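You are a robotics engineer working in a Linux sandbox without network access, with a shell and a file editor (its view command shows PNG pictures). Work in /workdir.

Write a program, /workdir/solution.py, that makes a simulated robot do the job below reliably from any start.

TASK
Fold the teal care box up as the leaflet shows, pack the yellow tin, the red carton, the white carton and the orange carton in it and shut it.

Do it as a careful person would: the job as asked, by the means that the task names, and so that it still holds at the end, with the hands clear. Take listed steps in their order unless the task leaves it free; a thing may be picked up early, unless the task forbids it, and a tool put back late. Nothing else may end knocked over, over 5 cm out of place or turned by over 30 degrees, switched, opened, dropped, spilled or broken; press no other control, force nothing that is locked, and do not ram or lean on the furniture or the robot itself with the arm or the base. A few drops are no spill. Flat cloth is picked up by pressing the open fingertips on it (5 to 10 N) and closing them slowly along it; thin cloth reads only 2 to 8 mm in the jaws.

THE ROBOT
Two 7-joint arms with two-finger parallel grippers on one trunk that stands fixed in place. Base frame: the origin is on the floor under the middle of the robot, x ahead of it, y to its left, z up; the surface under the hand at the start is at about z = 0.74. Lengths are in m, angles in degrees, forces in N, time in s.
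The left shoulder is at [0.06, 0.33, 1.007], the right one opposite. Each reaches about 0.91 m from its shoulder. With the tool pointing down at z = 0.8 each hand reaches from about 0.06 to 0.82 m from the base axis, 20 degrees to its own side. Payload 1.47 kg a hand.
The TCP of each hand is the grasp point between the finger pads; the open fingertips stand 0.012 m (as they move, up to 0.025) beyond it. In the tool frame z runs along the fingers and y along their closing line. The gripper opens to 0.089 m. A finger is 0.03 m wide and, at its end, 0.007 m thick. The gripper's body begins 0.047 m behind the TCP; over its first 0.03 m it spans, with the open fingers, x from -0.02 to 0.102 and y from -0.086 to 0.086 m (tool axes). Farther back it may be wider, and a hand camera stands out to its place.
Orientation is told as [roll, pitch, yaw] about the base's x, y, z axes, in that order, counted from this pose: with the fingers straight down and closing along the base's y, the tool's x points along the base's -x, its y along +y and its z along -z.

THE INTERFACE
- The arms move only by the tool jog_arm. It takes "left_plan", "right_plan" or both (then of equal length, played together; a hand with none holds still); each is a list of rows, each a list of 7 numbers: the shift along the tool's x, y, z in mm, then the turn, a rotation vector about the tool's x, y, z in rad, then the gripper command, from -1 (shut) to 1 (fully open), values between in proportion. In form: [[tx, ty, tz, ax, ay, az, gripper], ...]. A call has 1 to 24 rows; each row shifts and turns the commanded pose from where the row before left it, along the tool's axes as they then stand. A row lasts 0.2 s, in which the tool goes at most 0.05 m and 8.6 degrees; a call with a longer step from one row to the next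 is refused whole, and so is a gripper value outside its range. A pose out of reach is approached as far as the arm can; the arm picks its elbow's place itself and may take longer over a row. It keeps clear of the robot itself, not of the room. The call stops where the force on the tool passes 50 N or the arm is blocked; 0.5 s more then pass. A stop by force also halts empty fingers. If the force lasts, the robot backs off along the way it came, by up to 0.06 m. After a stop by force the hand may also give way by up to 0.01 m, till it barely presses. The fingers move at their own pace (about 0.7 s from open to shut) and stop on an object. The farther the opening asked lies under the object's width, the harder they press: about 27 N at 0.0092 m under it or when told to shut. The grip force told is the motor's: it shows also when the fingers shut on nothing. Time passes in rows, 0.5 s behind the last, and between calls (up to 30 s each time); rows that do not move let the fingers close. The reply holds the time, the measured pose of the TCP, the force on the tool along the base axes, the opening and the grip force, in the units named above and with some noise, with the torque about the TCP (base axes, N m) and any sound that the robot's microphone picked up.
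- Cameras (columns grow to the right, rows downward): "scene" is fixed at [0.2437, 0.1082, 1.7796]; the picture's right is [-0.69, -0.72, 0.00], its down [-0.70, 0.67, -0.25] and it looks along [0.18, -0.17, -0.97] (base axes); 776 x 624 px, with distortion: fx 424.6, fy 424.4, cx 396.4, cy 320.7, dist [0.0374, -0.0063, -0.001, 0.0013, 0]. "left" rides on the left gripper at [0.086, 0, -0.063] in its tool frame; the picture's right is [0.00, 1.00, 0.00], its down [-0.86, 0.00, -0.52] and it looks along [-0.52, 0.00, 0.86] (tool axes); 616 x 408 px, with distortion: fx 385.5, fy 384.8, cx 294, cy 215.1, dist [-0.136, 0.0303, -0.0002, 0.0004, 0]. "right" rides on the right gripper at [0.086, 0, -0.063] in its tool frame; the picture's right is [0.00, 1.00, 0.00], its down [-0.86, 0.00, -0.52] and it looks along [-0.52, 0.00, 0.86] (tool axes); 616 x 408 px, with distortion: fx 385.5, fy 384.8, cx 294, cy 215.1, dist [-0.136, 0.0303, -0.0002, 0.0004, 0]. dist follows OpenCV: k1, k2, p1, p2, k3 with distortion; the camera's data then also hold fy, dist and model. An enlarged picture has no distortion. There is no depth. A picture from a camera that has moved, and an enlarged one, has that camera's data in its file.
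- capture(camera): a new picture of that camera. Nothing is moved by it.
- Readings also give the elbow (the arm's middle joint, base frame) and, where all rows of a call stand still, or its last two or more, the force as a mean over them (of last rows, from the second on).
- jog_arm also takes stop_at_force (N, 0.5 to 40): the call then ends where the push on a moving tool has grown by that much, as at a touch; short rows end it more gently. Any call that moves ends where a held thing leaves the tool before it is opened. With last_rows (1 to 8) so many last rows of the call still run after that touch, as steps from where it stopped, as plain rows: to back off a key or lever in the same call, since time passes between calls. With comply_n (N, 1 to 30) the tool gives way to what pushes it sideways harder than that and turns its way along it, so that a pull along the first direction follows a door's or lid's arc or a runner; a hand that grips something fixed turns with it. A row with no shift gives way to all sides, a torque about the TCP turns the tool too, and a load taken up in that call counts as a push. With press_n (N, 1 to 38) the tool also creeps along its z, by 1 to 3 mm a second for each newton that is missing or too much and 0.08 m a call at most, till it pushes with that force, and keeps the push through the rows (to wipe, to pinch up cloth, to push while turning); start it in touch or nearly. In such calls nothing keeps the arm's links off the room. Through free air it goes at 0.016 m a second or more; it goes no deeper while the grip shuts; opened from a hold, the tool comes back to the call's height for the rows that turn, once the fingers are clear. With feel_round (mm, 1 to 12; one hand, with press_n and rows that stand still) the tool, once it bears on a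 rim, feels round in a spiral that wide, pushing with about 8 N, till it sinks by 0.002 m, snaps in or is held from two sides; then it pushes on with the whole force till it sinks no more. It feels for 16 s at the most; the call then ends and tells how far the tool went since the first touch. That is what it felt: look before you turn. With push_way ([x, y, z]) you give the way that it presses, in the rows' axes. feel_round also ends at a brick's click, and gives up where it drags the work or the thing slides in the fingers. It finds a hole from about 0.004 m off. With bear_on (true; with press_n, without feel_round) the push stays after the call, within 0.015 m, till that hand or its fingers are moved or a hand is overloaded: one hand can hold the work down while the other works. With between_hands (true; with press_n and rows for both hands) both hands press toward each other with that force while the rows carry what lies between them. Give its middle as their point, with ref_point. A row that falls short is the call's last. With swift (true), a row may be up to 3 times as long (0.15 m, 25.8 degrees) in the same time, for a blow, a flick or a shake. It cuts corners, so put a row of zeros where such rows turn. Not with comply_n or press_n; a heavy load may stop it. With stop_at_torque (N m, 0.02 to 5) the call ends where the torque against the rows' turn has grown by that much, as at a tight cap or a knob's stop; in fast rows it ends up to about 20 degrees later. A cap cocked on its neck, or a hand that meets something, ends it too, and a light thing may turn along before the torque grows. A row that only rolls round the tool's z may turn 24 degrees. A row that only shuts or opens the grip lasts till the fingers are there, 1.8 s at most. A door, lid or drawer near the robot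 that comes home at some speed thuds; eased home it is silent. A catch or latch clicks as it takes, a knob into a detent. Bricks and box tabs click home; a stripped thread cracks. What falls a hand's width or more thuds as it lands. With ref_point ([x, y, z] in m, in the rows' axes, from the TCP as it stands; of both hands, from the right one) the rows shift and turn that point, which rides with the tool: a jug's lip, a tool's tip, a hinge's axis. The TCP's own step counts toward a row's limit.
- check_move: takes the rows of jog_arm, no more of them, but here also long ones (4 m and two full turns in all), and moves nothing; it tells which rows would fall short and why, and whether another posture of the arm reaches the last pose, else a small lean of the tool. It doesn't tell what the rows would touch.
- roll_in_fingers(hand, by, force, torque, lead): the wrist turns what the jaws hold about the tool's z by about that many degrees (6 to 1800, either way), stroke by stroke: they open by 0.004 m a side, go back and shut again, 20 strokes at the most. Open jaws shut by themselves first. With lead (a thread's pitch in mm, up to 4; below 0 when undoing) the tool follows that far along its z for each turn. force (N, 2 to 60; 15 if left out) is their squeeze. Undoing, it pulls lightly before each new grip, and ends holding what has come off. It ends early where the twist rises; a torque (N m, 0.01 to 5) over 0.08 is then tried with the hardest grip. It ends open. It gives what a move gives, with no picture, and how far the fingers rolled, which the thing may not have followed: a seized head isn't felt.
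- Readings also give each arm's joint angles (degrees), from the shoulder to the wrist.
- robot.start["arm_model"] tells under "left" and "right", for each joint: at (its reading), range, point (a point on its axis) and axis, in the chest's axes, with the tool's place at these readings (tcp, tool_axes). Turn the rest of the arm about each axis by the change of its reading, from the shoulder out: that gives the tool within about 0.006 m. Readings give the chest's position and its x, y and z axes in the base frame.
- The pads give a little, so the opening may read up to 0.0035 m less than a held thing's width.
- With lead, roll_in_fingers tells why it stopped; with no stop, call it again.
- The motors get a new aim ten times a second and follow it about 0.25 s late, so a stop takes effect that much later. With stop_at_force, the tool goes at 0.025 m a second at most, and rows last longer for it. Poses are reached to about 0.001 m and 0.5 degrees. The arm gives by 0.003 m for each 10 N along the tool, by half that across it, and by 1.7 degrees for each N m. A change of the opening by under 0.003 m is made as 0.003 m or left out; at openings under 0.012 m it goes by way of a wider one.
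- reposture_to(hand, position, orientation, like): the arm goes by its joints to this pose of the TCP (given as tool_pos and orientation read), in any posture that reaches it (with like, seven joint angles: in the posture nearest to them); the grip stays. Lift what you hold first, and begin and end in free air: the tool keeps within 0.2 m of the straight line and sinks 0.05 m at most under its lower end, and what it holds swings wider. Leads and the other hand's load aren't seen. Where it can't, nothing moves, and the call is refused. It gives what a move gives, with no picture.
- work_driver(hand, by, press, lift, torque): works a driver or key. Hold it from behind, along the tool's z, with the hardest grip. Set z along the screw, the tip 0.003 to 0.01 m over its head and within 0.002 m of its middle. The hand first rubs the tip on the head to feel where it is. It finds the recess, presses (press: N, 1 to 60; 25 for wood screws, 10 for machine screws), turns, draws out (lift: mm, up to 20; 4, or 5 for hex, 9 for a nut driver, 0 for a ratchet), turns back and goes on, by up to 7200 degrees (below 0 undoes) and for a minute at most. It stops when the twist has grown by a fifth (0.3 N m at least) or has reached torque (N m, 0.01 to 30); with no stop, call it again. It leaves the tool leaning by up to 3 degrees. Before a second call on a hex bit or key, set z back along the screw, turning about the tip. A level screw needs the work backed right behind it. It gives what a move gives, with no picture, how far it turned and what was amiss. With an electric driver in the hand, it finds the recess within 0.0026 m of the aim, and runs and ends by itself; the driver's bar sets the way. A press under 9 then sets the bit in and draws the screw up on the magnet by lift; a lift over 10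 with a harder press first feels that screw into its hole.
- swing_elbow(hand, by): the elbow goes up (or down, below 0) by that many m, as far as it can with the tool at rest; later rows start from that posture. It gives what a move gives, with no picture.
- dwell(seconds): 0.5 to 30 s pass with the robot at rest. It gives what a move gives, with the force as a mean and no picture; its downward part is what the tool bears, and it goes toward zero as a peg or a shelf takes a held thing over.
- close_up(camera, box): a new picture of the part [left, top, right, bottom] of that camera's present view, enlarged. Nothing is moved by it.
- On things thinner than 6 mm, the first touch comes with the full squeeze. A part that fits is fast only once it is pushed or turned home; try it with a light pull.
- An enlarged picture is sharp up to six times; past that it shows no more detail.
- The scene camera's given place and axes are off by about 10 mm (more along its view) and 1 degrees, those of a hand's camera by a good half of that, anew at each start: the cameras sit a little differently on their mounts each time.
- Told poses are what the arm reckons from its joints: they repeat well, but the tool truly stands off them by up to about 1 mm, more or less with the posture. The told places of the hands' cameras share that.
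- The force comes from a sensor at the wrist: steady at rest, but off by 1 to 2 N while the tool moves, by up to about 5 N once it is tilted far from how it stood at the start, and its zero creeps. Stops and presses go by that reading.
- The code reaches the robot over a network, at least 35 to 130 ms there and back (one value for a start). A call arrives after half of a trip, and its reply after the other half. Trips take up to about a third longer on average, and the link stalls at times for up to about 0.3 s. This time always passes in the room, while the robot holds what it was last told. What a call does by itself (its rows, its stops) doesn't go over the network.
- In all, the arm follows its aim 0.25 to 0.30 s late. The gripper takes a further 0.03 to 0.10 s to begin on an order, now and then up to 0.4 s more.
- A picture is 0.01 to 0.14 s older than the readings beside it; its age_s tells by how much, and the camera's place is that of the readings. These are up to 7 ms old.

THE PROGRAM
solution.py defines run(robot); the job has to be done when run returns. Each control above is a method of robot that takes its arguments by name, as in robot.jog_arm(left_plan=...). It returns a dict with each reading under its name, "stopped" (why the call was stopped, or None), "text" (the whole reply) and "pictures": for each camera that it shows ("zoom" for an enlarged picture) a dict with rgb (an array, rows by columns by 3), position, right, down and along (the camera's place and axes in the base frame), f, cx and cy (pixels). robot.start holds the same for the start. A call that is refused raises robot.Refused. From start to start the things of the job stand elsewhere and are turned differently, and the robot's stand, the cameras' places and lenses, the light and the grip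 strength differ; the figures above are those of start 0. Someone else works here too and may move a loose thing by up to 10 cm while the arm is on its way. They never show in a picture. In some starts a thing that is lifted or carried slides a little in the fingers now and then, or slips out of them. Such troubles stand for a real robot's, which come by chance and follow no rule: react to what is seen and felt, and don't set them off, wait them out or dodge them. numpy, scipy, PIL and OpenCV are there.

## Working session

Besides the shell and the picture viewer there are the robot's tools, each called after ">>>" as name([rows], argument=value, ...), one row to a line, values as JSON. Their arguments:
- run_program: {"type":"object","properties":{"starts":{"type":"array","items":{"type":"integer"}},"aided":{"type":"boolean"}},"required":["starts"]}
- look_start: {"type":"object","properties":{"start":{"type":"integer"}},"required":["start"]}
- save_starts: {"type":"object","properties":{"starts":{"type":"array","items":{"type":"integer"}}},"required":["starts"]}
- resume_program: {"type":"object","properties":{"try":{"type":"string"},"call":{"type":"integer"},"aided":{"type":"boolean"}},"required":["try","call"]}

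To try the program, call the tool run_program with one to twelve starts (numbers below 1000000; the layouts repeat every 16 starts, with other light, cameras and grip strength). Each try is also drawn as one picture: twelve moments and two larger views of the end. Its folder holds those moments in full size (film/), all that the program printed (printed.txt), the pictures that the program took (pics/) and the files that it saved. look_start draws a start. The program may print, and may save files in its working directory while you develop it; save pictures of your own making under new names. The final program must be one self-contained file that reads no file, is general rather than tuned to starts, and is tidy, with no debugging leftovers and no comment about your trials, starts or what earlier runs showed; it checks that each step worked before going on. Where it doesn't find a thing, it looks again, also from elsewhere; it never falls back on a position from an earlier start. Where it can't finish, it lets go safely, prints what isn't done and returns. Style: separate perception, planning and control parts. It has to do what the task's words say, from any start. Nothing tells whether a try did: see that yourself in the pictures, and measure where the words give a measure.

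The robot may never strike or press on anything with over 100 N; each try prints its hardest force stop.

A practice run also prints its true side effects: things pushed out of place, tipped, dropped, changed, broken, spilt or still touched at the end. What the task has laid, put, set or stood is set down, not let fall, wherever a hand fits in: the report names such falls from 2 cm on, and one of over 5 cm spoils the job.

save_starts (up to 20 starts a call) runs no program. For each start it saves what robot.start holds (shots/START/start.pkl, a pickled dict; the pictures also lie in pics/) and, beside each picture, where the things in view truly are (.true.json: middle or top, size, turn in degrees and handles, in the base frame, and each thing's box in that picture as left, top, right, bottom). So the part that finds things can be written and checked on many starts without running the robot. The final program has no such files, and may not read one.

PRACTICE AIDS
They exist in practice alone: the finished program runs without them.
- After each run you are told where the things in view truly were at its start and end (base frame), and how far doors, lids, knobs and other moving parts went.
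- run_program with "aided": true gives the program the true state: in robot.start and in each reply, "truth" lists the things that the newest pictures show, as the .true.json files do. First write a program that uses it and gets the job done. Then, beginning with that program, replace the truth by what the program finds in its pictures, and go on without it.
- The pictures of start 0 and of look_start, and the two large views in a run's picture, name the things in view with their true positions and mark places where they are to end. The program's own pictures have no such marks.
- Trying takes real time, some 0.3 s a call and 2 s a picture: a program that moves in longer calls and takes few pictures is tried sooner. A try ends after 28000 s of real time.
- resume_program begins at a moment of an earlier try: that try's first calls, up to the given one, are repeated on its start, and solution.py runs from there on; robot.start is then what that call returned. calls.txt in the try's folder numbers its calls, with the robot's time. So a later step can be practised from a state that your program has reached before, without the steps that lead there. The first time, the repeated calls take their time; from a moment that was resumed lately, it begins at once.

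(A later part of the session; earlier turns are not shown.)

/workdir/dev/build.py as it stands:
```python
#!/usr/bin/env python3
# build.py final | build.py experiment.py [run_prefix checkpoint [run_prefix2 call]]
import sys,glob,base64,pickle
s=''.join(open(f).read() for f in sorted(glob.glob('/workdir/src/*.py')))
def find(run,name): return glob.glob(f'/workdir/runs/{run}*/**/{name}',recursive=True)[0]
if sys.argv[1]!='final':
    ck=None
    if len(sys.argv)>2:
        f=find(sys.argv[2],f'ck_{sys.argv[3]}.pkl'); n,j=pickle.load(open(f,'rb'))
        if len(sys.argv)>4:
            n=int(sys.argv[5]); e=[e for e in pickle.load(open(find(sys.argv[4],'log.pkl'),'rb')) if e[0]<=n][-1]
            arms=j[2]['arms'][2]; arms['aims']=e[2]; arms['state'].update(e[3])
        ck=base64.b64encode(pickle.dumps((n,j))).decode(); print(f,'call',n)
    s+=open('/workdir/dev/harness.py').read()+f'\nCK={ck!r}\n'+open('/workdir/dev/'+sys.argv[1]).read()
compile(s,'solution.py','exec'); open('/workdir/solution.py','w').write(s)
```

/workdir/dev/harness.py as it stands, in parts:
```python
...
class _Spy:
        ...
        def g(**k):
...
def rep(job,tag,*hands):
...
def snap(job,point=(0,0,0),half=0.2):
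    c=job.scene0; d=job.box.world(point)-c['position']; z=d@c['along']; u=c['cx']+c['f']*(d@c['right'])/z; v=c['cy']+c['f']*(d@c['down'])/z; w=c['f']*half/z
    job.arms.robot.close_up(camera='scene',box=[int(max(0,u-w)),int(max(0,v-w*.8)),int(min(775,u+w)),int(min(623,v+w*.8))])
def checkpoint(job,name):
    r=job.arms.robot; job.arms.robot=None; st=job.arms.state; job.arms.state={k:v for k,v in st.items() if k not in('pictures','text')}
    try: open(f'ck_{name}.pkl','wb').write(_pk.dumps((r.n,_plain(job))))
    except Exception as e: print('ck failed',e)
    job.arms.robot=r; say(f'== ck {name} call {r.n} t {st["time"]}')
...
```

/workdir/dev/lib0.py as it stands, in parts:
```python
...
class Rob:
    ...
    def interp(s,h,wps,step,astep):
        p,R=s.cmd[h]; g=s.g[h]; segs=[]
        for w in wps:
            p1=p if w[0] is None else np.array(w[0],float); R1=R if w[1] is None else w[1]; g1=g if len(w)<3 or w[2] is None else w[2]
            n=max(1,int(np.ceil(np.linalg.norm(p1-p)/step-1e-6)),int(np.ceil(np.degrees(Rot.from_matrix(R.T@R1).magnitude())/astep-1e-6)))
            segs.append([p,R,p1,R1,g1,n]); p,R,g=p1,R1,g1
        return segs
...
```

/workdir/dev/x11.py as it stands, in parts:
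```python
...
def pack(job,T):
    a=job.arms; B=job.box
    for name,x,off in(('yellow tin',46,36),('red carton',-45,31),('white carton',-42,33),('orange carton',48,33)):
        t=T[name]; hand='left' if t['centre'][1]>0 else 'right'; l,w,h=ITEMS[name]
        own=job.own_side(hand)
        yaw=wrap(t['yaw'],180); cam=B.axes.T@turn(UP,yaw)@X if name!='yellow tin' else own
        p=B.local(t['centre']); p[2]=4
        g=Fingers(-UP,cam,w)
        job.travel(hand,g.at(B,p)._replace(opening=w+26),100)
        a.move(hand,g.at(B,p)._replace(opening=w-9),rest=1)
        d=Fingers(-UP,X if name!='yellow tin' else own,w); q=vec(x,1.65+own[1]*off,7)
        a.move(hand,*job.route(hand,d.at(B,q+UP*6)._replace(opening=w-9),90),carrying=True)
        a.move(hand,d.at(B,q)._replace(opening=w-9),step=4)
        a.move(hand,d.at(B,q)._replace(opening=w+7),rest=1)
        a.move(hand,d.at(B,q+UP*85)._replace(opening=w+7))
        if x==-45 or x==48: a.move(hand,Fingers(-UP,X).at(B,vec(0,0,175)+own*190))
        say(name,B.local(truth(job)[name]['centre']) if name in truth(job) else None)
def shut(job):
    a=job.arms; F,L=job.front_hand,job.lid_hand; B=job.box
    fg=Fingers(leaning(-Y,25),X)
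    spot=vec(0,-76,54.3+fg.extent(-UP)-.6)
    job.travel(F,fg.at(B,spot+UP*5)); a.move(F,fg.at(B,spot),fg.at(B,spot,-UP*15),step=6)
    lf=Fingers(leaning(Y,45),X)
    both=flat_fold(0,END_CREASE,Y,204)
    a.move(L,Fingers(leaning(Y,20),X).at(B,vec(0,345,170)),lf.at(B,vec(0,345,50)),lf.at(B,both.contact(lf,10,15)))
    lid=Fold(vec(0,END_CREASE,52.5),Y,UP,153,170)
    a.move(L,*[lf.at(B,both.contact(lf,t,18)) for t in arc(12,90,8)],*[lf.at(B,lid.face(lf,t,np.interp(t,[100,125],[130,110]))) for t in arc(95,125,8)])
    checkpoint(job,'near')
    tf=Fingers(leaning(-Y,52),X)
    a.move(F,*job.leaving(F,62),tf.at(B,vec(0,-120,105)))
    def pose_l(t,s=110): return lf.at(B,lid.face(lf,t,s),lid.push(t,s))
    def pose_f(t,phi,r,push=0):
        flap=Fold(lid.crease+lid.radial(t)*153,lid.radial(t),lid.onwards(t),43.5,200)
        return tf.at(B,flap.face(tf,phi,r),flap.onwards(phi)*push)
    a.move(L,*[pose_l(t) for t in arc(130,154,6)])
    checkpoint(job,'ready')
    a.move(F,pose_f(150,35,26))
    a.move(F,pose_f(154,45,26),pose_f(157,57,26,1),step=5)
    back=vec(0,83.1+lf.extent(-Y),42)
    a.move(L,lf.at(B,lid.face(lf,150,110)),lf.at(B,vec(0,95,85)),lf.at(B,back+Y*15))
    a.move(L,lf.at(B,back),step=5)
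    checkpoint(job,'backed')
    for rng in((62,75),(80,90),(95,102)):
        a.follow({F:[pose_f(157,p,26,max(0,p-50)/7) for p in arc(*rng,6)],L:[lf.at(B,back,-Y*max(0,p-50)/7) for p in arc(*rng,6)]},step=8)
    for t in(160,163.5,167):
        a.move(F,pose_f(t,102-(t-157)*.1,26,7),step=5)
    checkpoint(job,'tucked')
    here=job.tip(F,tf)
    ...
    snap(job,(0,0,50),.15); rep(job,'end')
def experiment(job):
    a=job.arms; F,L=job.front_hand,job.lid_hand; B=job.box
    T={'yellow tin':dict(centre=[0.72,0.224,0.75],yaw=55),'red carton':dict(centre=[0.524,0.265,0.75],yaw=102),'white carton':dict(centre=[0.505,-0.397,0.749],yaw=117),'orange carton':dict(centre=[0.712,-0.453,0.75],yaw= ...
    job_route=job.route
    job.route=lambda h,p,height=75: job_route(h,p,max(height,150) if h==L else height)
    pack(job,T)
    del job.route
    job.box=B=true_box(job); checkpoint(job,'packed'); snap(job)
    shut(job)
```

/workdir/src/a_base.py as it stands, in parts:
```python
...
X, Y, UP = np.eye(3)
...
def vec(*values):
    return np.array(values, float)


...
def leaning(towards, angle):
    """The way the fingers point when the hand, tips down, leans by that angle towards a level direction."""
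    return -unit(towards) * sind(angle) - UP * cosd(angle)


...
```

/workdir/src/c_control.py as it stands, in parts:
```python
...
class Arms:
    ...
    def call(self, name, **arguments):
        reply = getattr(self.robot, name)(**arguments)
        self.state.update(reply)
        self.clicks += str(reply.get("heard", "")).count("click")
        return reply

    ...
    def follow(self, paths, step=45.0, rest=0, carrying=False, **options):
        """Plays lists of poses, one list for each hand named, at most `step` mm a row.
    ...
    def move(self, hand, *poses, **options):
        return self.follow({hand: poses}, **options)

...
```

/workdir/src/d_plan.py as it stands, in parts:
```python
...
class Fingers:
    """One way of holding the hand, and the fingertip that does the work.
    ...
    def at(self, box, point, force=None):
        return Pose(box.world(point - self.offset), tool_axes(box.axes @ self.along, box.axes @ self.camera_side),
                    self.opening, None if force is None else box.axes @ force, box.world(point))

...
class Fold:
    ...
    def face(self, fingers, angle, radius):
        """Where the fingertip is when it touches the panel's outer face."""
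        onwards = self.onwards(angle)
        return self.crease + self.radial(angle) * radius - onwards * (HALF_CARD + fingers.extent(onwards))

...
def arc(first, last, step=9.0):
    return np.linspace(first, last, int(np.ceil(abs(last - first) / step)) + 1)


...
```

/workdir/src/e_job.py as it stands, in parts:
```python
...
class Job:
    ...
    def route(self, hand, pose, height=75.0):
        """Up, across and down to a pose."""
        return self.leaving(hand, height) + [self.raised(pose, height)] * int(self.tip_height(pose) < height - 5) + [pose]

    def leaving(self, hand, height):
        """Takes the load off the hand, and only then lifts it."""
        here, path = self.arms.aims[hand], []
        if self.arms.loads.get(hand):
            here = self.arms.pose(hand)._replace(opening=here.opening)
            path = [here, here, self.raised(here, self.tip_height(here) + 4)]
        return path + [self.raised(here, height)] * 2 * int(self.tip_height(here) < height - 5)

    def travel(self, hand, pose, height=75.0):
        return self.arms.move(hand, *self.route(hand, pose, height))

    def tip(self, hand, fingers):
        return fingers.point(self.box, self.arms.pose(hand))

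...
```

```bash
cd /workdir; python3 - <<'E'
p='/workdir/dev/x11.py'; s=open(p).read()
s=s.replace("for name,x,off in(('yellow tin',46,36),('red carton',-45,31),('white carton',-42,33),('orange carton',48,33)):","for name,x,off in(('red carton',-45,-31),('yellow tin',-46,36),('white carton',42,-33),('orange carton',48,33)):")
s=s.replace("q=vec(x,1.65+own[1]*off,7)","q=vec(x,1.65+off,7)")
s=s.replace("a.move(hand,*job.route(hand,d.at(B,q+UP*6)._replace(opening=w-9),90),carrying=True)","""via=[d.at(B,vec(x,190,150))] if hand==job.lid_hand else []
        a.move(hand,*[u._replace(opening=w-9) for u in [g.at(B,p+UP*(150 if via else 70))]+via+[d.at(B,q+UP*68),d.at(B,q+UP*6)]],carrying=True)""")
s=s.replace("a.move(hand,d.at(B,q+UP*85)._replace(opening=w+7))","a.move(hand,*[u._replace(opening=w+7) for u in [d.at(B,q+UP*68)]+via])")
s=s.replace("job.travel(hand,g.at(B,p)._replace(opening=w+26),100)","job.travel(hand,g.at(B,p)._replace(opening=w+26),150 if hand==job.lid_hand else 75)")
s=s.replace("if x==-45 or x==48:","if x==48:")
s=s.replace("    job_route=job.route\n    job.route=lambda h,p,height=75: job_route(h,p,max(height,150) if h==L else height)\n","    a.move(F,Fingers(-UP,X).at(B,vec(0,-190,120)))\n").replace("    del job.route\n","")
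open(p,'w').write(s)
E
python3 dev/build.py x11.py 047 lowered
```

```text
/workdir/runs/047_start3/ck_lowered.pkl call 103
```

>>> resume_program(try="047_start3", call=103, aided=true)

```text
start 3: the program ran to its end; ended at 340 s after 55 calls; force stops 0; side effects: none; picture: runs/050_start3/film.png
truly, at the start (base frame, m): teal care box middle [0.612, -0.19, 0.741], turned 3.0 degrees; yellow tin middle [0.72, 0.224, 0.75], turned 55.0 degrees; teal care box inside top [0.612, -0.188, 0.743], turned 3.0 degrees; red carton middle [0.524, 0.265, 0.75], turned 102.0 degrees; white carton middle [0.505, -0.397, 0.749], turned 117.0 degrees; orange carton middle [0.712, -0.453, 0.75], turned 111.0 degrees; teal care box left front ear middle [0.49, -0.304, 0.741], turned to -0.0 degrees (shut 90.0, open 0.0); teal care box inner wall middle [0.62, -0.354, 0.741], turned to -0.0 degrees (shut 90.0, open 0.0); teal care box wall top middle [0.619, -0.326, 0.741], turned to -0.0 degrees (shut 90.0, open 0.0); teal care box front wall middle [0.617, -0.297, 0.741], turned to -0.0 degrees (shut 90.0, open 0.0); teal care box left lid wing middle [0.485, 0.017, 0.741], turned to 0.0 degrees (shut 90.0, open 0.0); teal care box lid flap middle [0.597, 0.116, 0.741], turned to 0.0 degrees (shut 90.0, open 0.0); teal care box left side middle [0.485, -0.196, 0.741], turned to 0.0 degrees (shut 90.0, open 0.0); teal care box lid middle [0.602, 0.019, 0.741], turned to 0.0 degrees (shut 90.0, open 0.0); teal care box left back ear middle [0.48, -0.09, 0.741], turned to 0.0 degrees (shut 90.0, open 0.0); teal care box right front ear middle [0.744, -0.291, 0.741], turned to -0.0 degrees (shut 90.0, open 0.0)
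truly, at the end (base frame, m): teal care box middle [0.587, -0.258, 0.741], turned 1.0 degrees; yellow tin middle [0.541, -0.22, 0.753], turned 54.0 degrees; teal care box inside top [0.587, -0.256, 0.743], turned 1.0 degrees; red carton middle [0.545, -0.288, 0.753], turned -179.0 degrees; white carton middle [0.63, -0.287, 0.752], turned -179.0 degrees; orange carton middle [0.634, -0.22, 0.753], turned -178.0 degrees; teal care box lid flap middle [0.583, -0.055, 0.921], turned to 48.4 degrees (shut 90.0, open 0.0); teal care box lid middle [0.584, -0.094, 0.838], turned to 13.1 degrees (shut 90.0, open 0.0); teal care box back wall middle [0.585, -0.157, 0.759], turned to 41.8 degrees (shut 90.0, open 0.0); teal care box right lid wing middle [0.68, -0.106, 0.852], turned to 92.6 degrees (shut 90.0, open 0.0); teal care box left lid wing middle [0.488, -0.11, 0.852], turned to 92.2 degrees (shut 90.0, open 0.0); teal care box right back ear middle [0.659, -0.178, 0.767], turned to 90.0 degrees (shut 90.0, open 0.0); teal care box left back ear middle [0.512, -0.181, 0.767], turned to 89.7 degrees (shut 90.0, open 0.0); teal care box right side middle [0.689, -0.256, 0.767], turned to 89.0 degrees (shut 90.0, open 0.0); teal care box left side middle [0.485, -0.26, 0.767], turned to 89.0 degrees (shut 90.0, open 0.0); teal care box wall top middle [0.589, -0.336, 0.793], turned to 85.9 degrees (shut 90.0, open 0.0)
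truly, parts that move: teal care box left front ear turns from 90 (shut) to 0 (open) degrees: -0 at the start, -0 to 89.6 on the way, 89.6 at the end; teal care box inner wall turns from 90 (shut) to 0 (open) degrees: -0 at the start, -0 to 93.3 on the way, 93.3 at the end; teal care box wall top turns from 90 (shut) to 0 (open) degrees: -0 at the start, -0 to 85.9 on the way, 85.9 at the end; teal care box front wall turns from 90 (shut) to 0 (open) degrees: -0 at the start, -0 to 89.5 on the way, 89.4 at the end; teal care box left lid wing turns from 90 (shut) to 0 (open) degrees: 0 at the start, 0 to 92.3 on the way, 92.2 at the end; teal care box lid flap turns from 90 (shut) to 0 (open) degrees: 0 at the start, 0 to 48.5 on the way, 48.4 at the end; teal care box left side turns from 90 (shut) to 0 (open) degrees: 0 at the start, 0 to 89 on the way, 89 at the end; teal care box lid turns from 90 (shut) to 0 (open) degrees: 0 at the start, -0.8 to 33.8 on the way, 13.1 at the end
```

```bash
cd /workdir; dev/l 1
```

```text
/workdir/runs/050_start3
104 229s  |F [0.4 -188.4 119.7] F[0.0 0.1 0.1] w0 | bw=27 iw=93 lbe=88 lw=92 flap=48 rbe=89 rw=93 rs=89 wt=86 d[0 0] 0
105 233s  |L [-48.7 406.9 8.2] F[0.6 -0.0 0.2] w68 | ls=89
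106 235s  |L [-49.0 407.6 3.4] F[0.4 0.6 0.3] w42 |
107 241s  |L [-43.7 -29.5 14.0] F[0.5 0.6 0.0] w42 |
108 243s  |L [-43.9 -29.4 7.6] F[0.2 0.4 -0.2] w42 |
109 244s  |L [-43.9 -29.4 8.6] F[0.0 0.1 0.1] w50 |
110 246s  |L [-45.0 190.2 150.7] F[0.5 -0.0 0.1] w50 |
red carton [-42.7 -29.6  13. ]
111 250s  |L [147.4 360.0 12.7] F[0.4 0.1 1.2] w78 |
112 252s  |L [145.2 360.6 4.4] F[0.1 0.2 0.7] w52 |
113 256s  |L [-45.7 38.2 12.7] F[-0.1 0.1 -0.4] w52 |
114 257s  |L [-45.3 38.0 7.6] F[0.3 0.3 0.5] w52 |
115 258s  |L [-45.6 37.9 8.1] F[0.2 0.3 0.5] w59 |
116 260s  |L [-46.3 189.8 150.4] F[-0.3 0.1 -0.1] w59 |
yellow tin [-45.8  37.5  13. ]
117 263s  |F [-87.0 -253.4 8.2] F[0.1 -0.5 0.1] w62 |
118 265s  |F [-86.9 -253.6 4.4] F[0.2 -0.2 0.1] w35 |
119 268s  |F [41.6 -30.1 12.6] F[0.3 -0.2 0.1] w35 |
120 269s  |F [42.0 -30.1 7.5] F[-0.7 -0.3 2.3] w35 |
121 271s  |F [42.0 -30.2 8.2] F[0.3 -0.2 0.1] w43 |
122 272s  |F [41.6 -30.6 75.7] F[0.1 0.1 -0.3] w43 |
white carton [ 42.4 -30.   12. ]
123 275s  |F [118.7 -314.9 7.3] F[0.2 -0.2 0.0] w60 |
124 277s  |F [118.9 -314.8 4.0] F[0.3 -0.2 0.3] w34 |
125 280s  |F [48.3 36.5 12.6] F[0.2 -0.2 -0.1] w34 |
126 282s  |F [47.6 36.2 7.2] F[1.3 0.1 1.8] w34 |
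127 283s  |F [47.5 36.2 6.7] F[0.3 -0.1 0.4] w41 |
128 284s  |F [47.8 36.2 75.0] F[0.2 -0.1 0.4] w41 |
129 286s  |F [0.1 -188.5 174.2] F[0.2 -0.2 0.4] w0 |
orange carton [48.2 35.9 13. ]
== ck packed call 129 t 286.2
131 288s  |F [-0.2 -74.6 59.2] F[0.2 -0.2 0.0] w0 | fw=89 lfe=90 rfe=90
132 289s  |F [-0.2 -74.4 54.3] F[-1.0 -0.5 16.2] w0 |
133 293s  |L [0.1 281.5 16.3] F[0.7 0.6 -0.6] w0 |
134 297s  |L [0.1 20.7 144.4] F[0.8 1.9 0.5] w0 | bw=90 lid=34
== ck near call 134 t 297.2
135 300s  |F [-0.3 -119.1 104.3] F[-0.2 -0.1 -0.4] w0 | lid=30 d[0 -10] -1
136 302s  |L [-0.8 -16.0 102.3] F[0.2 0.9 0.5] w0 | bw=82 lbe=90 lid=22 d[0 -96] -1
== ck ready call 136 t 301.6
137 303s  |F [-0.0 -75.5 129.2] F[-0.1 -0.1 -0.6] w0 | d[0 -97] -1
138 305s  |F [-0.7 -80.1 98.6] F[0.0 0.1 -0.2] w0 | d[-1 -98] -1
139 307s  |L [-0.5 100.7 41.8] F[0.8 0.4 -0.2] w0 | bw=42 lid=13 d[-1 -118] -1
140 308s  |L [0.0 86.3 42.5] F[0.7 0.3 -0.3] w0 |
== ck backed call 140 t 307.8
141 309s  |L [-0.6 83.7 42.5] F[0.3 0.5 -0.2] w0 |F [-1.4 -72.3 90.2] F[-0.1 -0.1 -0.2] w0 |
142 310s  |L [-1.6 81.8 42.8] F[0.9 0.4 -0.3] w0 |F [-1.2 -65.7 86.7] F[0.1 -0.1 -0.1] w0 |
143 312s  |L [-2.1 79.8 43.7] F[0.6 0.2 0.3] w0 |F [-1.8 -59.4 85.5] F[-0.0 -0.2 -0.2] w0 |
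144 313s  |F [-1.6 -61.9 77.5] F[0.0 0.0 -0.2] w0 |
145 314s  |F [-1.1 -63.0 68.9] F[-0.0 -0.1 0.0] w0 |
146 315s  |F [-2.0 -64.5 59.8] F[0.0 0.0 -0.1] w0 |
== ck tucked call 146 t 314.8
147 316s  |L [0.2 86.6 42.5] F[0.7 0.1 -0.1] w0 |F [-2.0 -75.7 59.8] F[0.0 0.0 0.0] w0 |
148 318s  |F [-0.3 -48.5 114.0] F[0.1 -0.2 -0.1] w0 |
149 320s  |F [-0.6 -48.8 79.2] F[0.3 -0.3 0.2] w0 |
150 321s  |F [-0.5 -48.6 68.9] F[-0.0 -0.2 0.2] w0 |
151 322s  |F [-0.7 -48.7 59.3] F[0.3 -0.2 0.4] w0 |
152 324s  |F [-3.6 -49.2 45.6] F[0.2 -0.2 0.2] w0 |
== ck pressed call 152 t 323.7
153 326s  |L [-0.3 145.5 121.2] F[0.8 0.4 -0.1] w0 |
154 327s  |F [-0.8 -48.5 55.5] F[0.1 -0.1 0.0] w0 |
155 328s  |F [-0.6 -48.6 61.1] F[0.0 0.0 -0.1] w0 |
156 329s  |F [-0.8 -48.9 119.3] F[-0.0 -0.3 -0.2] w0 |
157 340s  |
158 340s end |
```

```bash
cd /workdir
python3 - <<'E'
p='/workdir/dev/x11.py'; s=open(p).read()
s=s.replace("fg=Fingers(leaning(-Y,25),X)","fg=Fingers(leaning(-Y,50),X)").replace("spot=vec(0,-76,54.3","spot=vec(0,-70,54.3")
s=s.replace("np.interp(t,[100,125],[130,110]))) for t in arc(95,125,8)])","np.interp(t,[95,130],[130,90]))) for t in arc(95,143,8)])")
s=s.replace("def pose_l(t,s=110)","def pose_l(t,s=90)").replace("arc(130,154,6)","arc(146,154,4)").replace("lid.face(lf,150,110)","lid.face(lf,150,90)")
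s=s.replace("a.move(F,*job.leaving(F,62),tf.at(B,vec(0,-120,105)))","a.move(F,*job.leaving(F,62),tf.at(B,vec(0,-125,66)),tf.at(B,vec(0,-125,105)))")
s=s[:s.index("def experiment")]+"def experiment(job):\n    shut(job)\n"
open(p,'w').write(s)
E
python3 dev/build.py x11.py 050 packed
```

```text
/workdir/runs/050_start3/ck_packed.pkl call 129
```

>>> resume_program(try="050_start3", call=129, aided=true)

```text
start 3: the program ran to its end; ended at 340 s after 28 calls; force stops 0; side effects: none; picture: runs/051_start3/film.png
truly, at the start (base frame, m): teal care box middle [0.612, -0.19, 0.741], turned 3.0 degrees; yellow tin middle [0.72, 0.224, 0.75], turned 55.0 degrees; teal care box inside top [0.612, -0.188, 0.743], turned 3.0 degrees; red carton middle [0.524, 0.265, 0.75], turned 102.0 degrees; white carton middle [0.505, -0.397, 0.749], turned 117.0 degrees; orange carton middle [0.712, -0.453, 0.75], turned 111.0 degrees; teal care box left front ear middle [0.49, -0.304, 0.741], turned to -0.0 degrees (shut 90.0, open 0.0); teal care box inner wall middle [0.62, -0.354, 0.741], turned to -0.0 degrees (shut 90.0, open 0.0); teal care box wall top middle [0.619, -0.326, 0.741], turned to -0.0 degrees (shut 90.0, open 0.0); teal care box front wall middle [0.617, -0.297, 0.741], turned to -0.0 degrees (shut 90.0, open 0.0); teal care box left lid wing middle [0.485, 0.017, 0.741], turned to 0.0 degrees (shut 90.0, open 0.0); teal care box lid flap middle [0.597, 0.116, 0.741], turned to 0.0 degrees (shut 90.0, open 0.0); teal care box left side middle [0.485, -0.196, 0.741], turned to 0.0 degrees (shut 90.0, open 0.0); teal care box lid middle [0.602, 0.019, 0.741], turned to 0.0 degrees (shut 90.0, open 0.0); teal care box left back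 ear middle [0.48, -0.09, 0.741], turned to 0.0 degrees (shut 90.0, open 0.0); teal care box right front ear middle [0.744, -0.291, 0.741], turned to -0.0 degrees (shut 90.0, open 0.0)
truly, at the end (base frame, m): teal care box middle [0.584, -0.165, 0.741], turned 1.0 degrees; yellow tin middle [0.538, -0.127, 0.753], turned 54.0 degrees; teal care box inside top [0.584, -0.163, 0.743], turned 1.0 degrees; red carton middle [0.542, -0.195, 0.753], turned -179.0 degrees; white carton middle [0.628, -0.194, 0.752], turned -179.0 degrees; orange carton middle [0.631, -0.127, 0.753], turned -178.0 degrees; teal care box lid middle [0.582, -0.053, 0.856], turned to 43.8 degrees (shut 90.0, open 0.0); teal care box wall top middle [0.586, -0.243, 0.793], turned to 85.9 degrees (shut 90.0, open 0.0); teal care box lid flap middle [0.582, -0.076, 0.942], turned to 60.8 degrees (shut 90.0, open 0.0); teal care box inner wall middle [0.586, -0.239, 0.768], turned to 93.3 degrees (shut 90.0, open 0.0); teal care box front wall middle [0.586, -0.247, 0.767], turned to 89.4 degrees (shut 90.0, open 0.0); teal care box left lid wing middle [0.486, -0.075, 0.859], turned to 92.1 degrees (shut 90.0, open 0.0); teal care box right lid wing middle [0.678, -0.071, 0.859], turned to 92.6 degrees (shut 90.0, open 0.0); teal care box left front ear middle [0.513, -0.245, 0.768], turned to 89.6 degrees (shut 90.0, open 0.0); teal care box back wall middle [0.582, -0.066, 0.761], turned to 48.8 degrees (shut 90.0, open 0.0); teal care box right side middle [0.686, -0.163, 0.767], turned to 89.0 degrees (shut 90.0, open 0.0)
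truly, parts that move: teal care box left front ear turns from 90 (shut) to 0 (open) degrees: -0 at the start, -0 to 89.6 on the way, 89.6 at the end; teal care box inner wall turns from 90 (shut) to 0 (open) degrees: -0 at the start, -0 to 93.3 on the way, 93.3 at the end; teal care box wall top turns from 90 (shut) to 0 (open) degrees: -0 at the start, -0 to 85.9 on the way, 85.9 at the end; teal care box front wall turns from 90 (shut) to 0 (open) degrees: -0 at the start, -0 to 89.4 on the way, 89.4 at the end; teal care box left lid wing turns from 90 (shut) to 0 (open) degrees: 0 at the start, 0 to 92.3 on the way, 92.1 at the end; teal care box lid flap turns from 90 (shut) to 0 (open) degrees: 0 at the start, 0 to 112.6 on the way, 60.8 at the end; teal care box left side turns from 90 (shut) to 0 (open) degrees: 0 at the start, 0 to 89 on the way, 89 at the end; teal care box lid turns from 90 (shut) to 0 (open) degrees: 0 at the start, -0.8 to 79.9 on the way, 43.8 at the end
```

```bash
cd /workdir; dev/l 1
```

```text
/workdir/runs/051_start3
130 288s  |F [0.0 -69.1 60.8] F[0.0 0.0 -0.2] w0 | bw=27 iw=93 lbe=88 lw=92 ls=89 flap=48 rw=93 rs=89 wt=86 d[0 0] 0
131 290s  |F [-0.4 -68.5 56.7] F[-2.3 0.5 17.2] w0 | rbe=89
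132 294s  |L [0.6 282.0 16.3] F[0.7 0.5 -0.3] w0 |
133 298s  |L [-0.5 11.2 109.0] F[-0.2 1.2 0.8] w0 | bw=90 lbe=90 lid=52
== ck near call 133 t 297.7
134 300s  |F [-0.5 -123.6 104.3] F[-0.3 0.1 -0.1] w0 | d[0 -2] 0
135 301s  |L [-1.0 1.4 93.3] F[0.3 1.4 1.2] w0 | lid=63 d[0 -3] 0
== ck ready call 135 t 301.2
136 302s  |F [-0.1 -76.2 130.1] F[-0.1 0.1 -0.2] w0 |
137 304s  |F [-1.1 -80.7 98.3] F[-0.0 -1.1 1.1] w0 | lid=68 flap=58 d[0 -1] -1
138 306s  |L [-0.4 101.9 42.0] F[0.5 0.6 0.0] w0 | d[0 -1] 0
139 308s  |L [0.3 85.7 42.0] F[0.5 0.7 -0.3] w0 |
== ck backed call 139 t 307.5
140 309s  |L [-0.4 85.5 42.8] F[0.1 4.0 -0.1] w0 |F [-0.9 -74.9 90.5] F[-0.8 -3.8 1.6] w0 | flap=78 d[-1 -1] 0
141 310s  |L [-0.4 85.4 42.9] F[-0.7 6.4 0.8] w0 |F [-0.8 -69.8 87.7] F[0.5 -5.8 1.8] w0 | bw=89 flap=94 d[0 -1] 0
142 311s  |L [-0.4 85.4 42.9] F[-0.2 7.7 0.8] w0 |F [-0.8 -64.0 86.5] F[0.7 -6.7 2.1] w0 | lid=69 flap=112
143 312s  |F [-0.9 -66.0 79.0] F[-0.3 -6.8 2.4] w0 | lid=72
144 314s  |F [-0.9 -68.6 70.1] F[0.1 -7.4 2.0] w0 | lid=76 flap=110
145 314s  |F [-0.8 -70.5 60.3] F[-0.1 -7.9 1.8] w0 | lid=80 flap=107
== ck tucked call 145 t 314.5
146 316s  |L [-0.8 86.5 42.5] F[0.4 0.5 -0.1] w0 |F [-1.3 -82.1 60.2] F[-0.1 -1.0 0.6] w0 | bw=86 lid=77 flap=84 d[-1 -4] -1
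147 319s  |F [-0.8 -48.3 113.5] F[0.1 -0.0 -0.1] w0 | bw=60 lid=45 flap=61 d[-2 -24] -1
148 320s  |F [-0.5 -48.9 78.8] F[0.4 -0.2 0.1] w0 | d[-2 -25] -1
149 321s  |F [-0.3 -48.8 69.5] F[0.1 -0.2 0.1] w0 |
150 322s  |F [-0.7 -48.7 59.0] F[0.1 -0.2 0.2] w0 |
151 324s  |F [-3.6 -49.2 45.5] F[0.2 -0.1 0.3] w0 |
== ck pressed call 151 t 323.7
152 326s  |L [-0.5 146.2 122.4] F[1.1 0.2 0.0] w0 | bw=49
153 327s  |F [-1.1 -49.6 55.2] F[0.3 -0.0 -0.1] w0 |
154 327s  |F [-0.7 -49.1 60.8] F[0.2 -0.2 0.0] w0 |
155 329s  |F [-0.1 -49.2 119.7] F[0.2 -0.3 0.2] w0 |
156 340s  |
157 340s end | fw=89 lfe=90
```

```bash
cd /workdir
python3 - <<'E'
p='/workdir/dev/x11.py'; s=open(p).read()
a=s.index("    a.move(F,pose_f(150,35,26))")
s=s[:a]+'''    R=30
    a.move(F,pose_f(150,35,R))
    a.move(F,pose_f(154,45,R),pose_f(157,57,R,1),step=5)
    def hook(lean,z,gap=0,force=None): return Fingers(leaning(Y,lean),X,70,Y).at(B,vec(0,83.1+gap,z),force)
    a.move(L,lf.at(B,lid.face(lf,150,90)),lf.at(B,vec(0,45,115)),*[hook(32,85,10)]*2,hook(32,46,10))
    a.move(L,hook(32,46),step=5)
    checkpoint(job,'backed')
    for rng in((62,80),(85,100)):
        a.follow({F:[pose_f(157,p,R,max(0,p-50)/10) for p in arc(*rng,6)],L:[hook(32,46,0,-Y*max(0,p-50)/10) for p in arc(*rng,6)]},step=8)
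    a.follow({F:[pose_f(t,100,R,5) for t in (160,163,166)],L:[hook(l,z,0,-Y*5) for l,z in((29,44),(26,42),(23,39))]},step=5)
    checkpoint(job,'tucked')
    here=job.tip(F,tf)
    a.follow({F:[tf.at(B,here+vec(0,-6,0))],L:[hook(21,36,0,-Y*2)]},step=3)
    a.follow({F:[tf.at(B,here+vec(0,-16,0))],L:[hook(20,34,0)]},step=3)
    a.move(L,hook(18,31,0),step=3)
    pf=Fingers(leaning(-Y,35),X)
    a.move(F,tf.at(B,vec(0,-90,85)),pf.at(B,vec(0,-62,80)))
    a.move(F,pf.at(B,vec(0,-62,57)),pf.at(B,vec(0,-62,55),-UP*10),step=6)
    checkpoint(job,'pressed')
    a.move(L,hook(18,36,6),hook(18,120,30))
    for z in (58,62,120): a.move(F,pf.at(B,vec(0,-62,z)),step=12)
    a.call('dwell',seconds=20)
    snap(job,(0,0,50),.15); rep(job,'end')
def experiment(job):
    shut(job)
'''
a=s.index("    job.travel(F,fg.at(B,spot+UP*5))"); 
open(p,'w').write(s)
E
python3 dev/build.py x11.py 050 packed
```

```text
/workdir/runs/050_start3/ck_packed.pkl call 129
```

>>> resume_program(try="050_start3", call=129, aided=true)

```text
start 3: the program ran to its end; ended at 347 s after 25 calls; force stops 0; side effects: none; picture: runs/052_start3/film.png
truly, at the start (base frame, m): teal care box middle [0.612, -0.19, 0.741], turned 3.0 degrees; yellow tin middle [0.72, 0.224, 0.75], turned 55.0 degrees; teal care box inside top [0.612, -0.188, 0.743], turned 3.0 degrees; red carton middle [0.524, 0.265, 0.75], turned 102.0 degrees; white carton middle [0.505, -0.397, 0.749], turned 117.0 degrees; orange carton middle [0.712, -0.453, 0.75], turned 111.0 degrees; teal care box left front ear middle [0.49, -0.304, 0.741], turned to -0.0 degrees (shut 90.0, open 0.0); teal care box inner wall middle [0.62, -0.354, 0.741], turned to -0.0 degrees (shut 90.0, open 0.0); teal care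 box wall top middle [0.619, -0.326, 0.741], turned to -0.0 degrees (shut 90.0, open 0.0); teal care box front wall middle [0.617, -0.297, 0.741], turned to -0.0 degrees (shut 90.0, open 0.0); teal care box left lid wing middle [0.485, 0.017, 0.741], turned to 0.0 degrees (shut 90.0, open 0.0); teal care box lid flap middle [0.597, 0.116, 0.741], turned to 0.0 degrees (shut 90.0, open 0.0); teal care box left side middle [0.485, -0.196, 0.741], turned to 0.0 degrees (shut 90.0, open 0.0); teal care box lid middle [0.602, 0.019, 0.741], turned to 0.0 degrees (shut 90.0, open 0.0); teal care box left back ear middle [0.48, -0.09, 0.741], turned to 0.0 degrees (shut 90.0, open 0.0); teal care box right front ear middle [0.744, -0.291, 0.741], turned to -0.0 degrees (shut 90.0, open 0.0)
truly, at the end (base frame, m): teal care box middle [0.585, -0.144, 0.741], turned 1.0 degrees; yellow tin middle [0.539, -0.107, 0.753], turned 54.0 degrees; teal care box inside top [0.585, -0.142, 0.743], turned 1.0 degrees; red carton middle [0.543, -0.174, 0.753], turned -178.0 degrees; white carton middle [0.628, -0.172, 0.752], turned -179.0 degrees; orange carton middle [0.632, -0.106, 0.753], turned -178.0 degrees; teal care box wall top middle [0.587, -0.222, 0.793], turned to 87.2 degrees (shut 90.0, open 0.0); teal care box inner wall middle [0.587, -0.219, 0.768], turned to 92.6 degrees (shut 90.0, open 0.0); teal care box front wall middle [0.587, -0.225, 0.767], turned to 89.5 degrees (shut 90.0, open 0.0); teal care box lid flap middle [0.587, -0.214, 0.766], turned to 84.9 degrees (shut 90.0, open 0.0); teal care box lid middle [0.585, -0.137, 0.79], turned to 94.2 degrees (shut 90.0, open 0.0); teal care box back wall middle [0.583, -0.061, 0.767], turned to 87.6 degrees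 (shut 90.0, open 0.0); teal care box right front ear middle [0.659, -0.22, 0.767], turned to 89.6 degrees (shut 90.0, open 0.0); teal care box left front ear middle [0.515, -0.224, 0.767], turned to 89.6 degrees (shut 90.0, open 0.0); teal care box left back ear middle [0.51, -0.067, 0.767], turned to 89.6 degrees (shut 90.0, open 0.0); teal care box right back ear middle [0.656, -0.063, 0.767], turned to 89.6 degrees (shut 90.0, open 0.0)
truly, parts that move: teal care box left front ear turns from 90 (shut) to 0 (open) degrees: -0 at the start, -0 to 89.6 on the way, 89.6 at the end; teal care box inner wall turns from 90 (shut) to 0 (open) degrees: -0 at the start, -0 to 93.3 on the way, 92.6 at the end; teal care box wall top turns from 90 (shut) to 0 (open) degrees: -0 at the start, -0 to 87.2 on the way, 87.2 at the end; teal care box front wall turns from 90 (shut) to 0 (open) degrees: -0 at the start, -0 to 89.5 on the way, 89.5 at the end; teal care box left lid wing turns from 90 (shut) to 0 (open) degrees: 0 at the start, 0 to 92.3 on the way, 91.5 at the end; teal care box lid flap turns from 90 (shut) to 0 (open) degrees: 0 at the start, 0 to 105.4 on the way, 84.9 at the end; teal care box left side turns from 90 (shut) to 0 (open) degrees: 0 at the start, 0 to 89 on the way, 89 at the end; teal care box lid turns from 90 (shut) to 0 (open) degrees: 0 at the start, -0.8 to 94.2 on the way, 94.2 at the end
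```

```bash
cd /workdir; dev/l 8
```

```text
/workdir/runs/052_start3
== ck ready call 135 t 301.5
136 302s  |F [-0.4 -80.6 129.4] F[-0.1 -0.2 -0.1] w0 |
137 305s  |F [-0.5 -84.0 96.4] F[-0.0 -1.0 0.8] w0 | lid=67 flap=59 d[0 -2] -1
138 307s  |L [-0.6 63.7 64.3] F[0.4 0.6 -0.1] w70 | d[0 -1] 0
139 308s  |L [0.1 54.2 64.9] F[0.5 0.2 -0.4] w70 |
== ck backed call 139 t 307.8
140 309s  |L [-0.3 52.8 65.2] F[0.1 3.3 0.2] w71 |F [-0.9 -75.1 86.7] F[1.1 -3.5 1.2] w0 | bw=89 lid=70 flap=79 d[0 0] 0
141 311s  |L [-0.2 53.5 65.2] F[0.7 5.1 -0.7] w72 |F [-0.7 -65.9 82.3] F[-0.1 -5.1 1.8] w0 | lid=71 flap=102
142 312s  |L [0.5 49.9 56.3] F[-0.2 5.4 2.5] w72 |F [-0.6 -69.2 59.1] F[0.4 -5.1 1.2] w0 | lid=78 flap=105
== ck tucked call 142 t 312.5
143 314s  |L [0.6 49.3 53.9] F[-0.3 4.1 5.1] w71 |F [-0.7 -73.9 58.1] F[-0.2 -1.5 -0.1] w0 | flap=96 d[0 0] -1
144 316s ! |L [0.7 48.8 50.2] F[0.9 1.1 0.9] w70 |F [-0.9 -81.1 58.5] F[0.1 -0.0 -0.2] w0 | bw=87 lid=85 flap=92 d[0 -3] -1
   ! ['stopped in row 4 (left hand): the held thing left the tool; the commanded pose is now the measured one']
145 317s  |L [0.9 49.4 48.9] F[0.7 -0.8 3.1] w70 |F [0.2 -85.3 58.8] F[-0.0 -0.2 -0.2] w0 | lid=86
146 318s  |L [0.9 49.7 44.1] F[1.5 -0.7 3.0] w70 | lid=91 flap=89
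147 320s  |F [-0.2 -62.3 79.6] F[0.1 -0.3 0.0] w0 | lid=92
148 322s  |F [-0.8 -61.3 52.3] F[0.7 1.2 6.7] w0 | lid=94 flap=86
== ck pressed call 148 t 321.5
149 323s  |L [-0.1 80.3 131.1] F[0.2 0.5 0.1] w70 | wt=87
150 324s  |F [0.4 -62.7 57.6] F[-0.1 -0.1 -0.2] w0 | d[0 -4] -1
151 325s  |F [0.2 -62.5 62.1] F[0.2 -0.2 0.0] w0 |
152 326s  |F [0.0 -62.5 119.9] F[-0.1 -0.3 -0.4] w0 |
153 347s  |
154 347s end |
```

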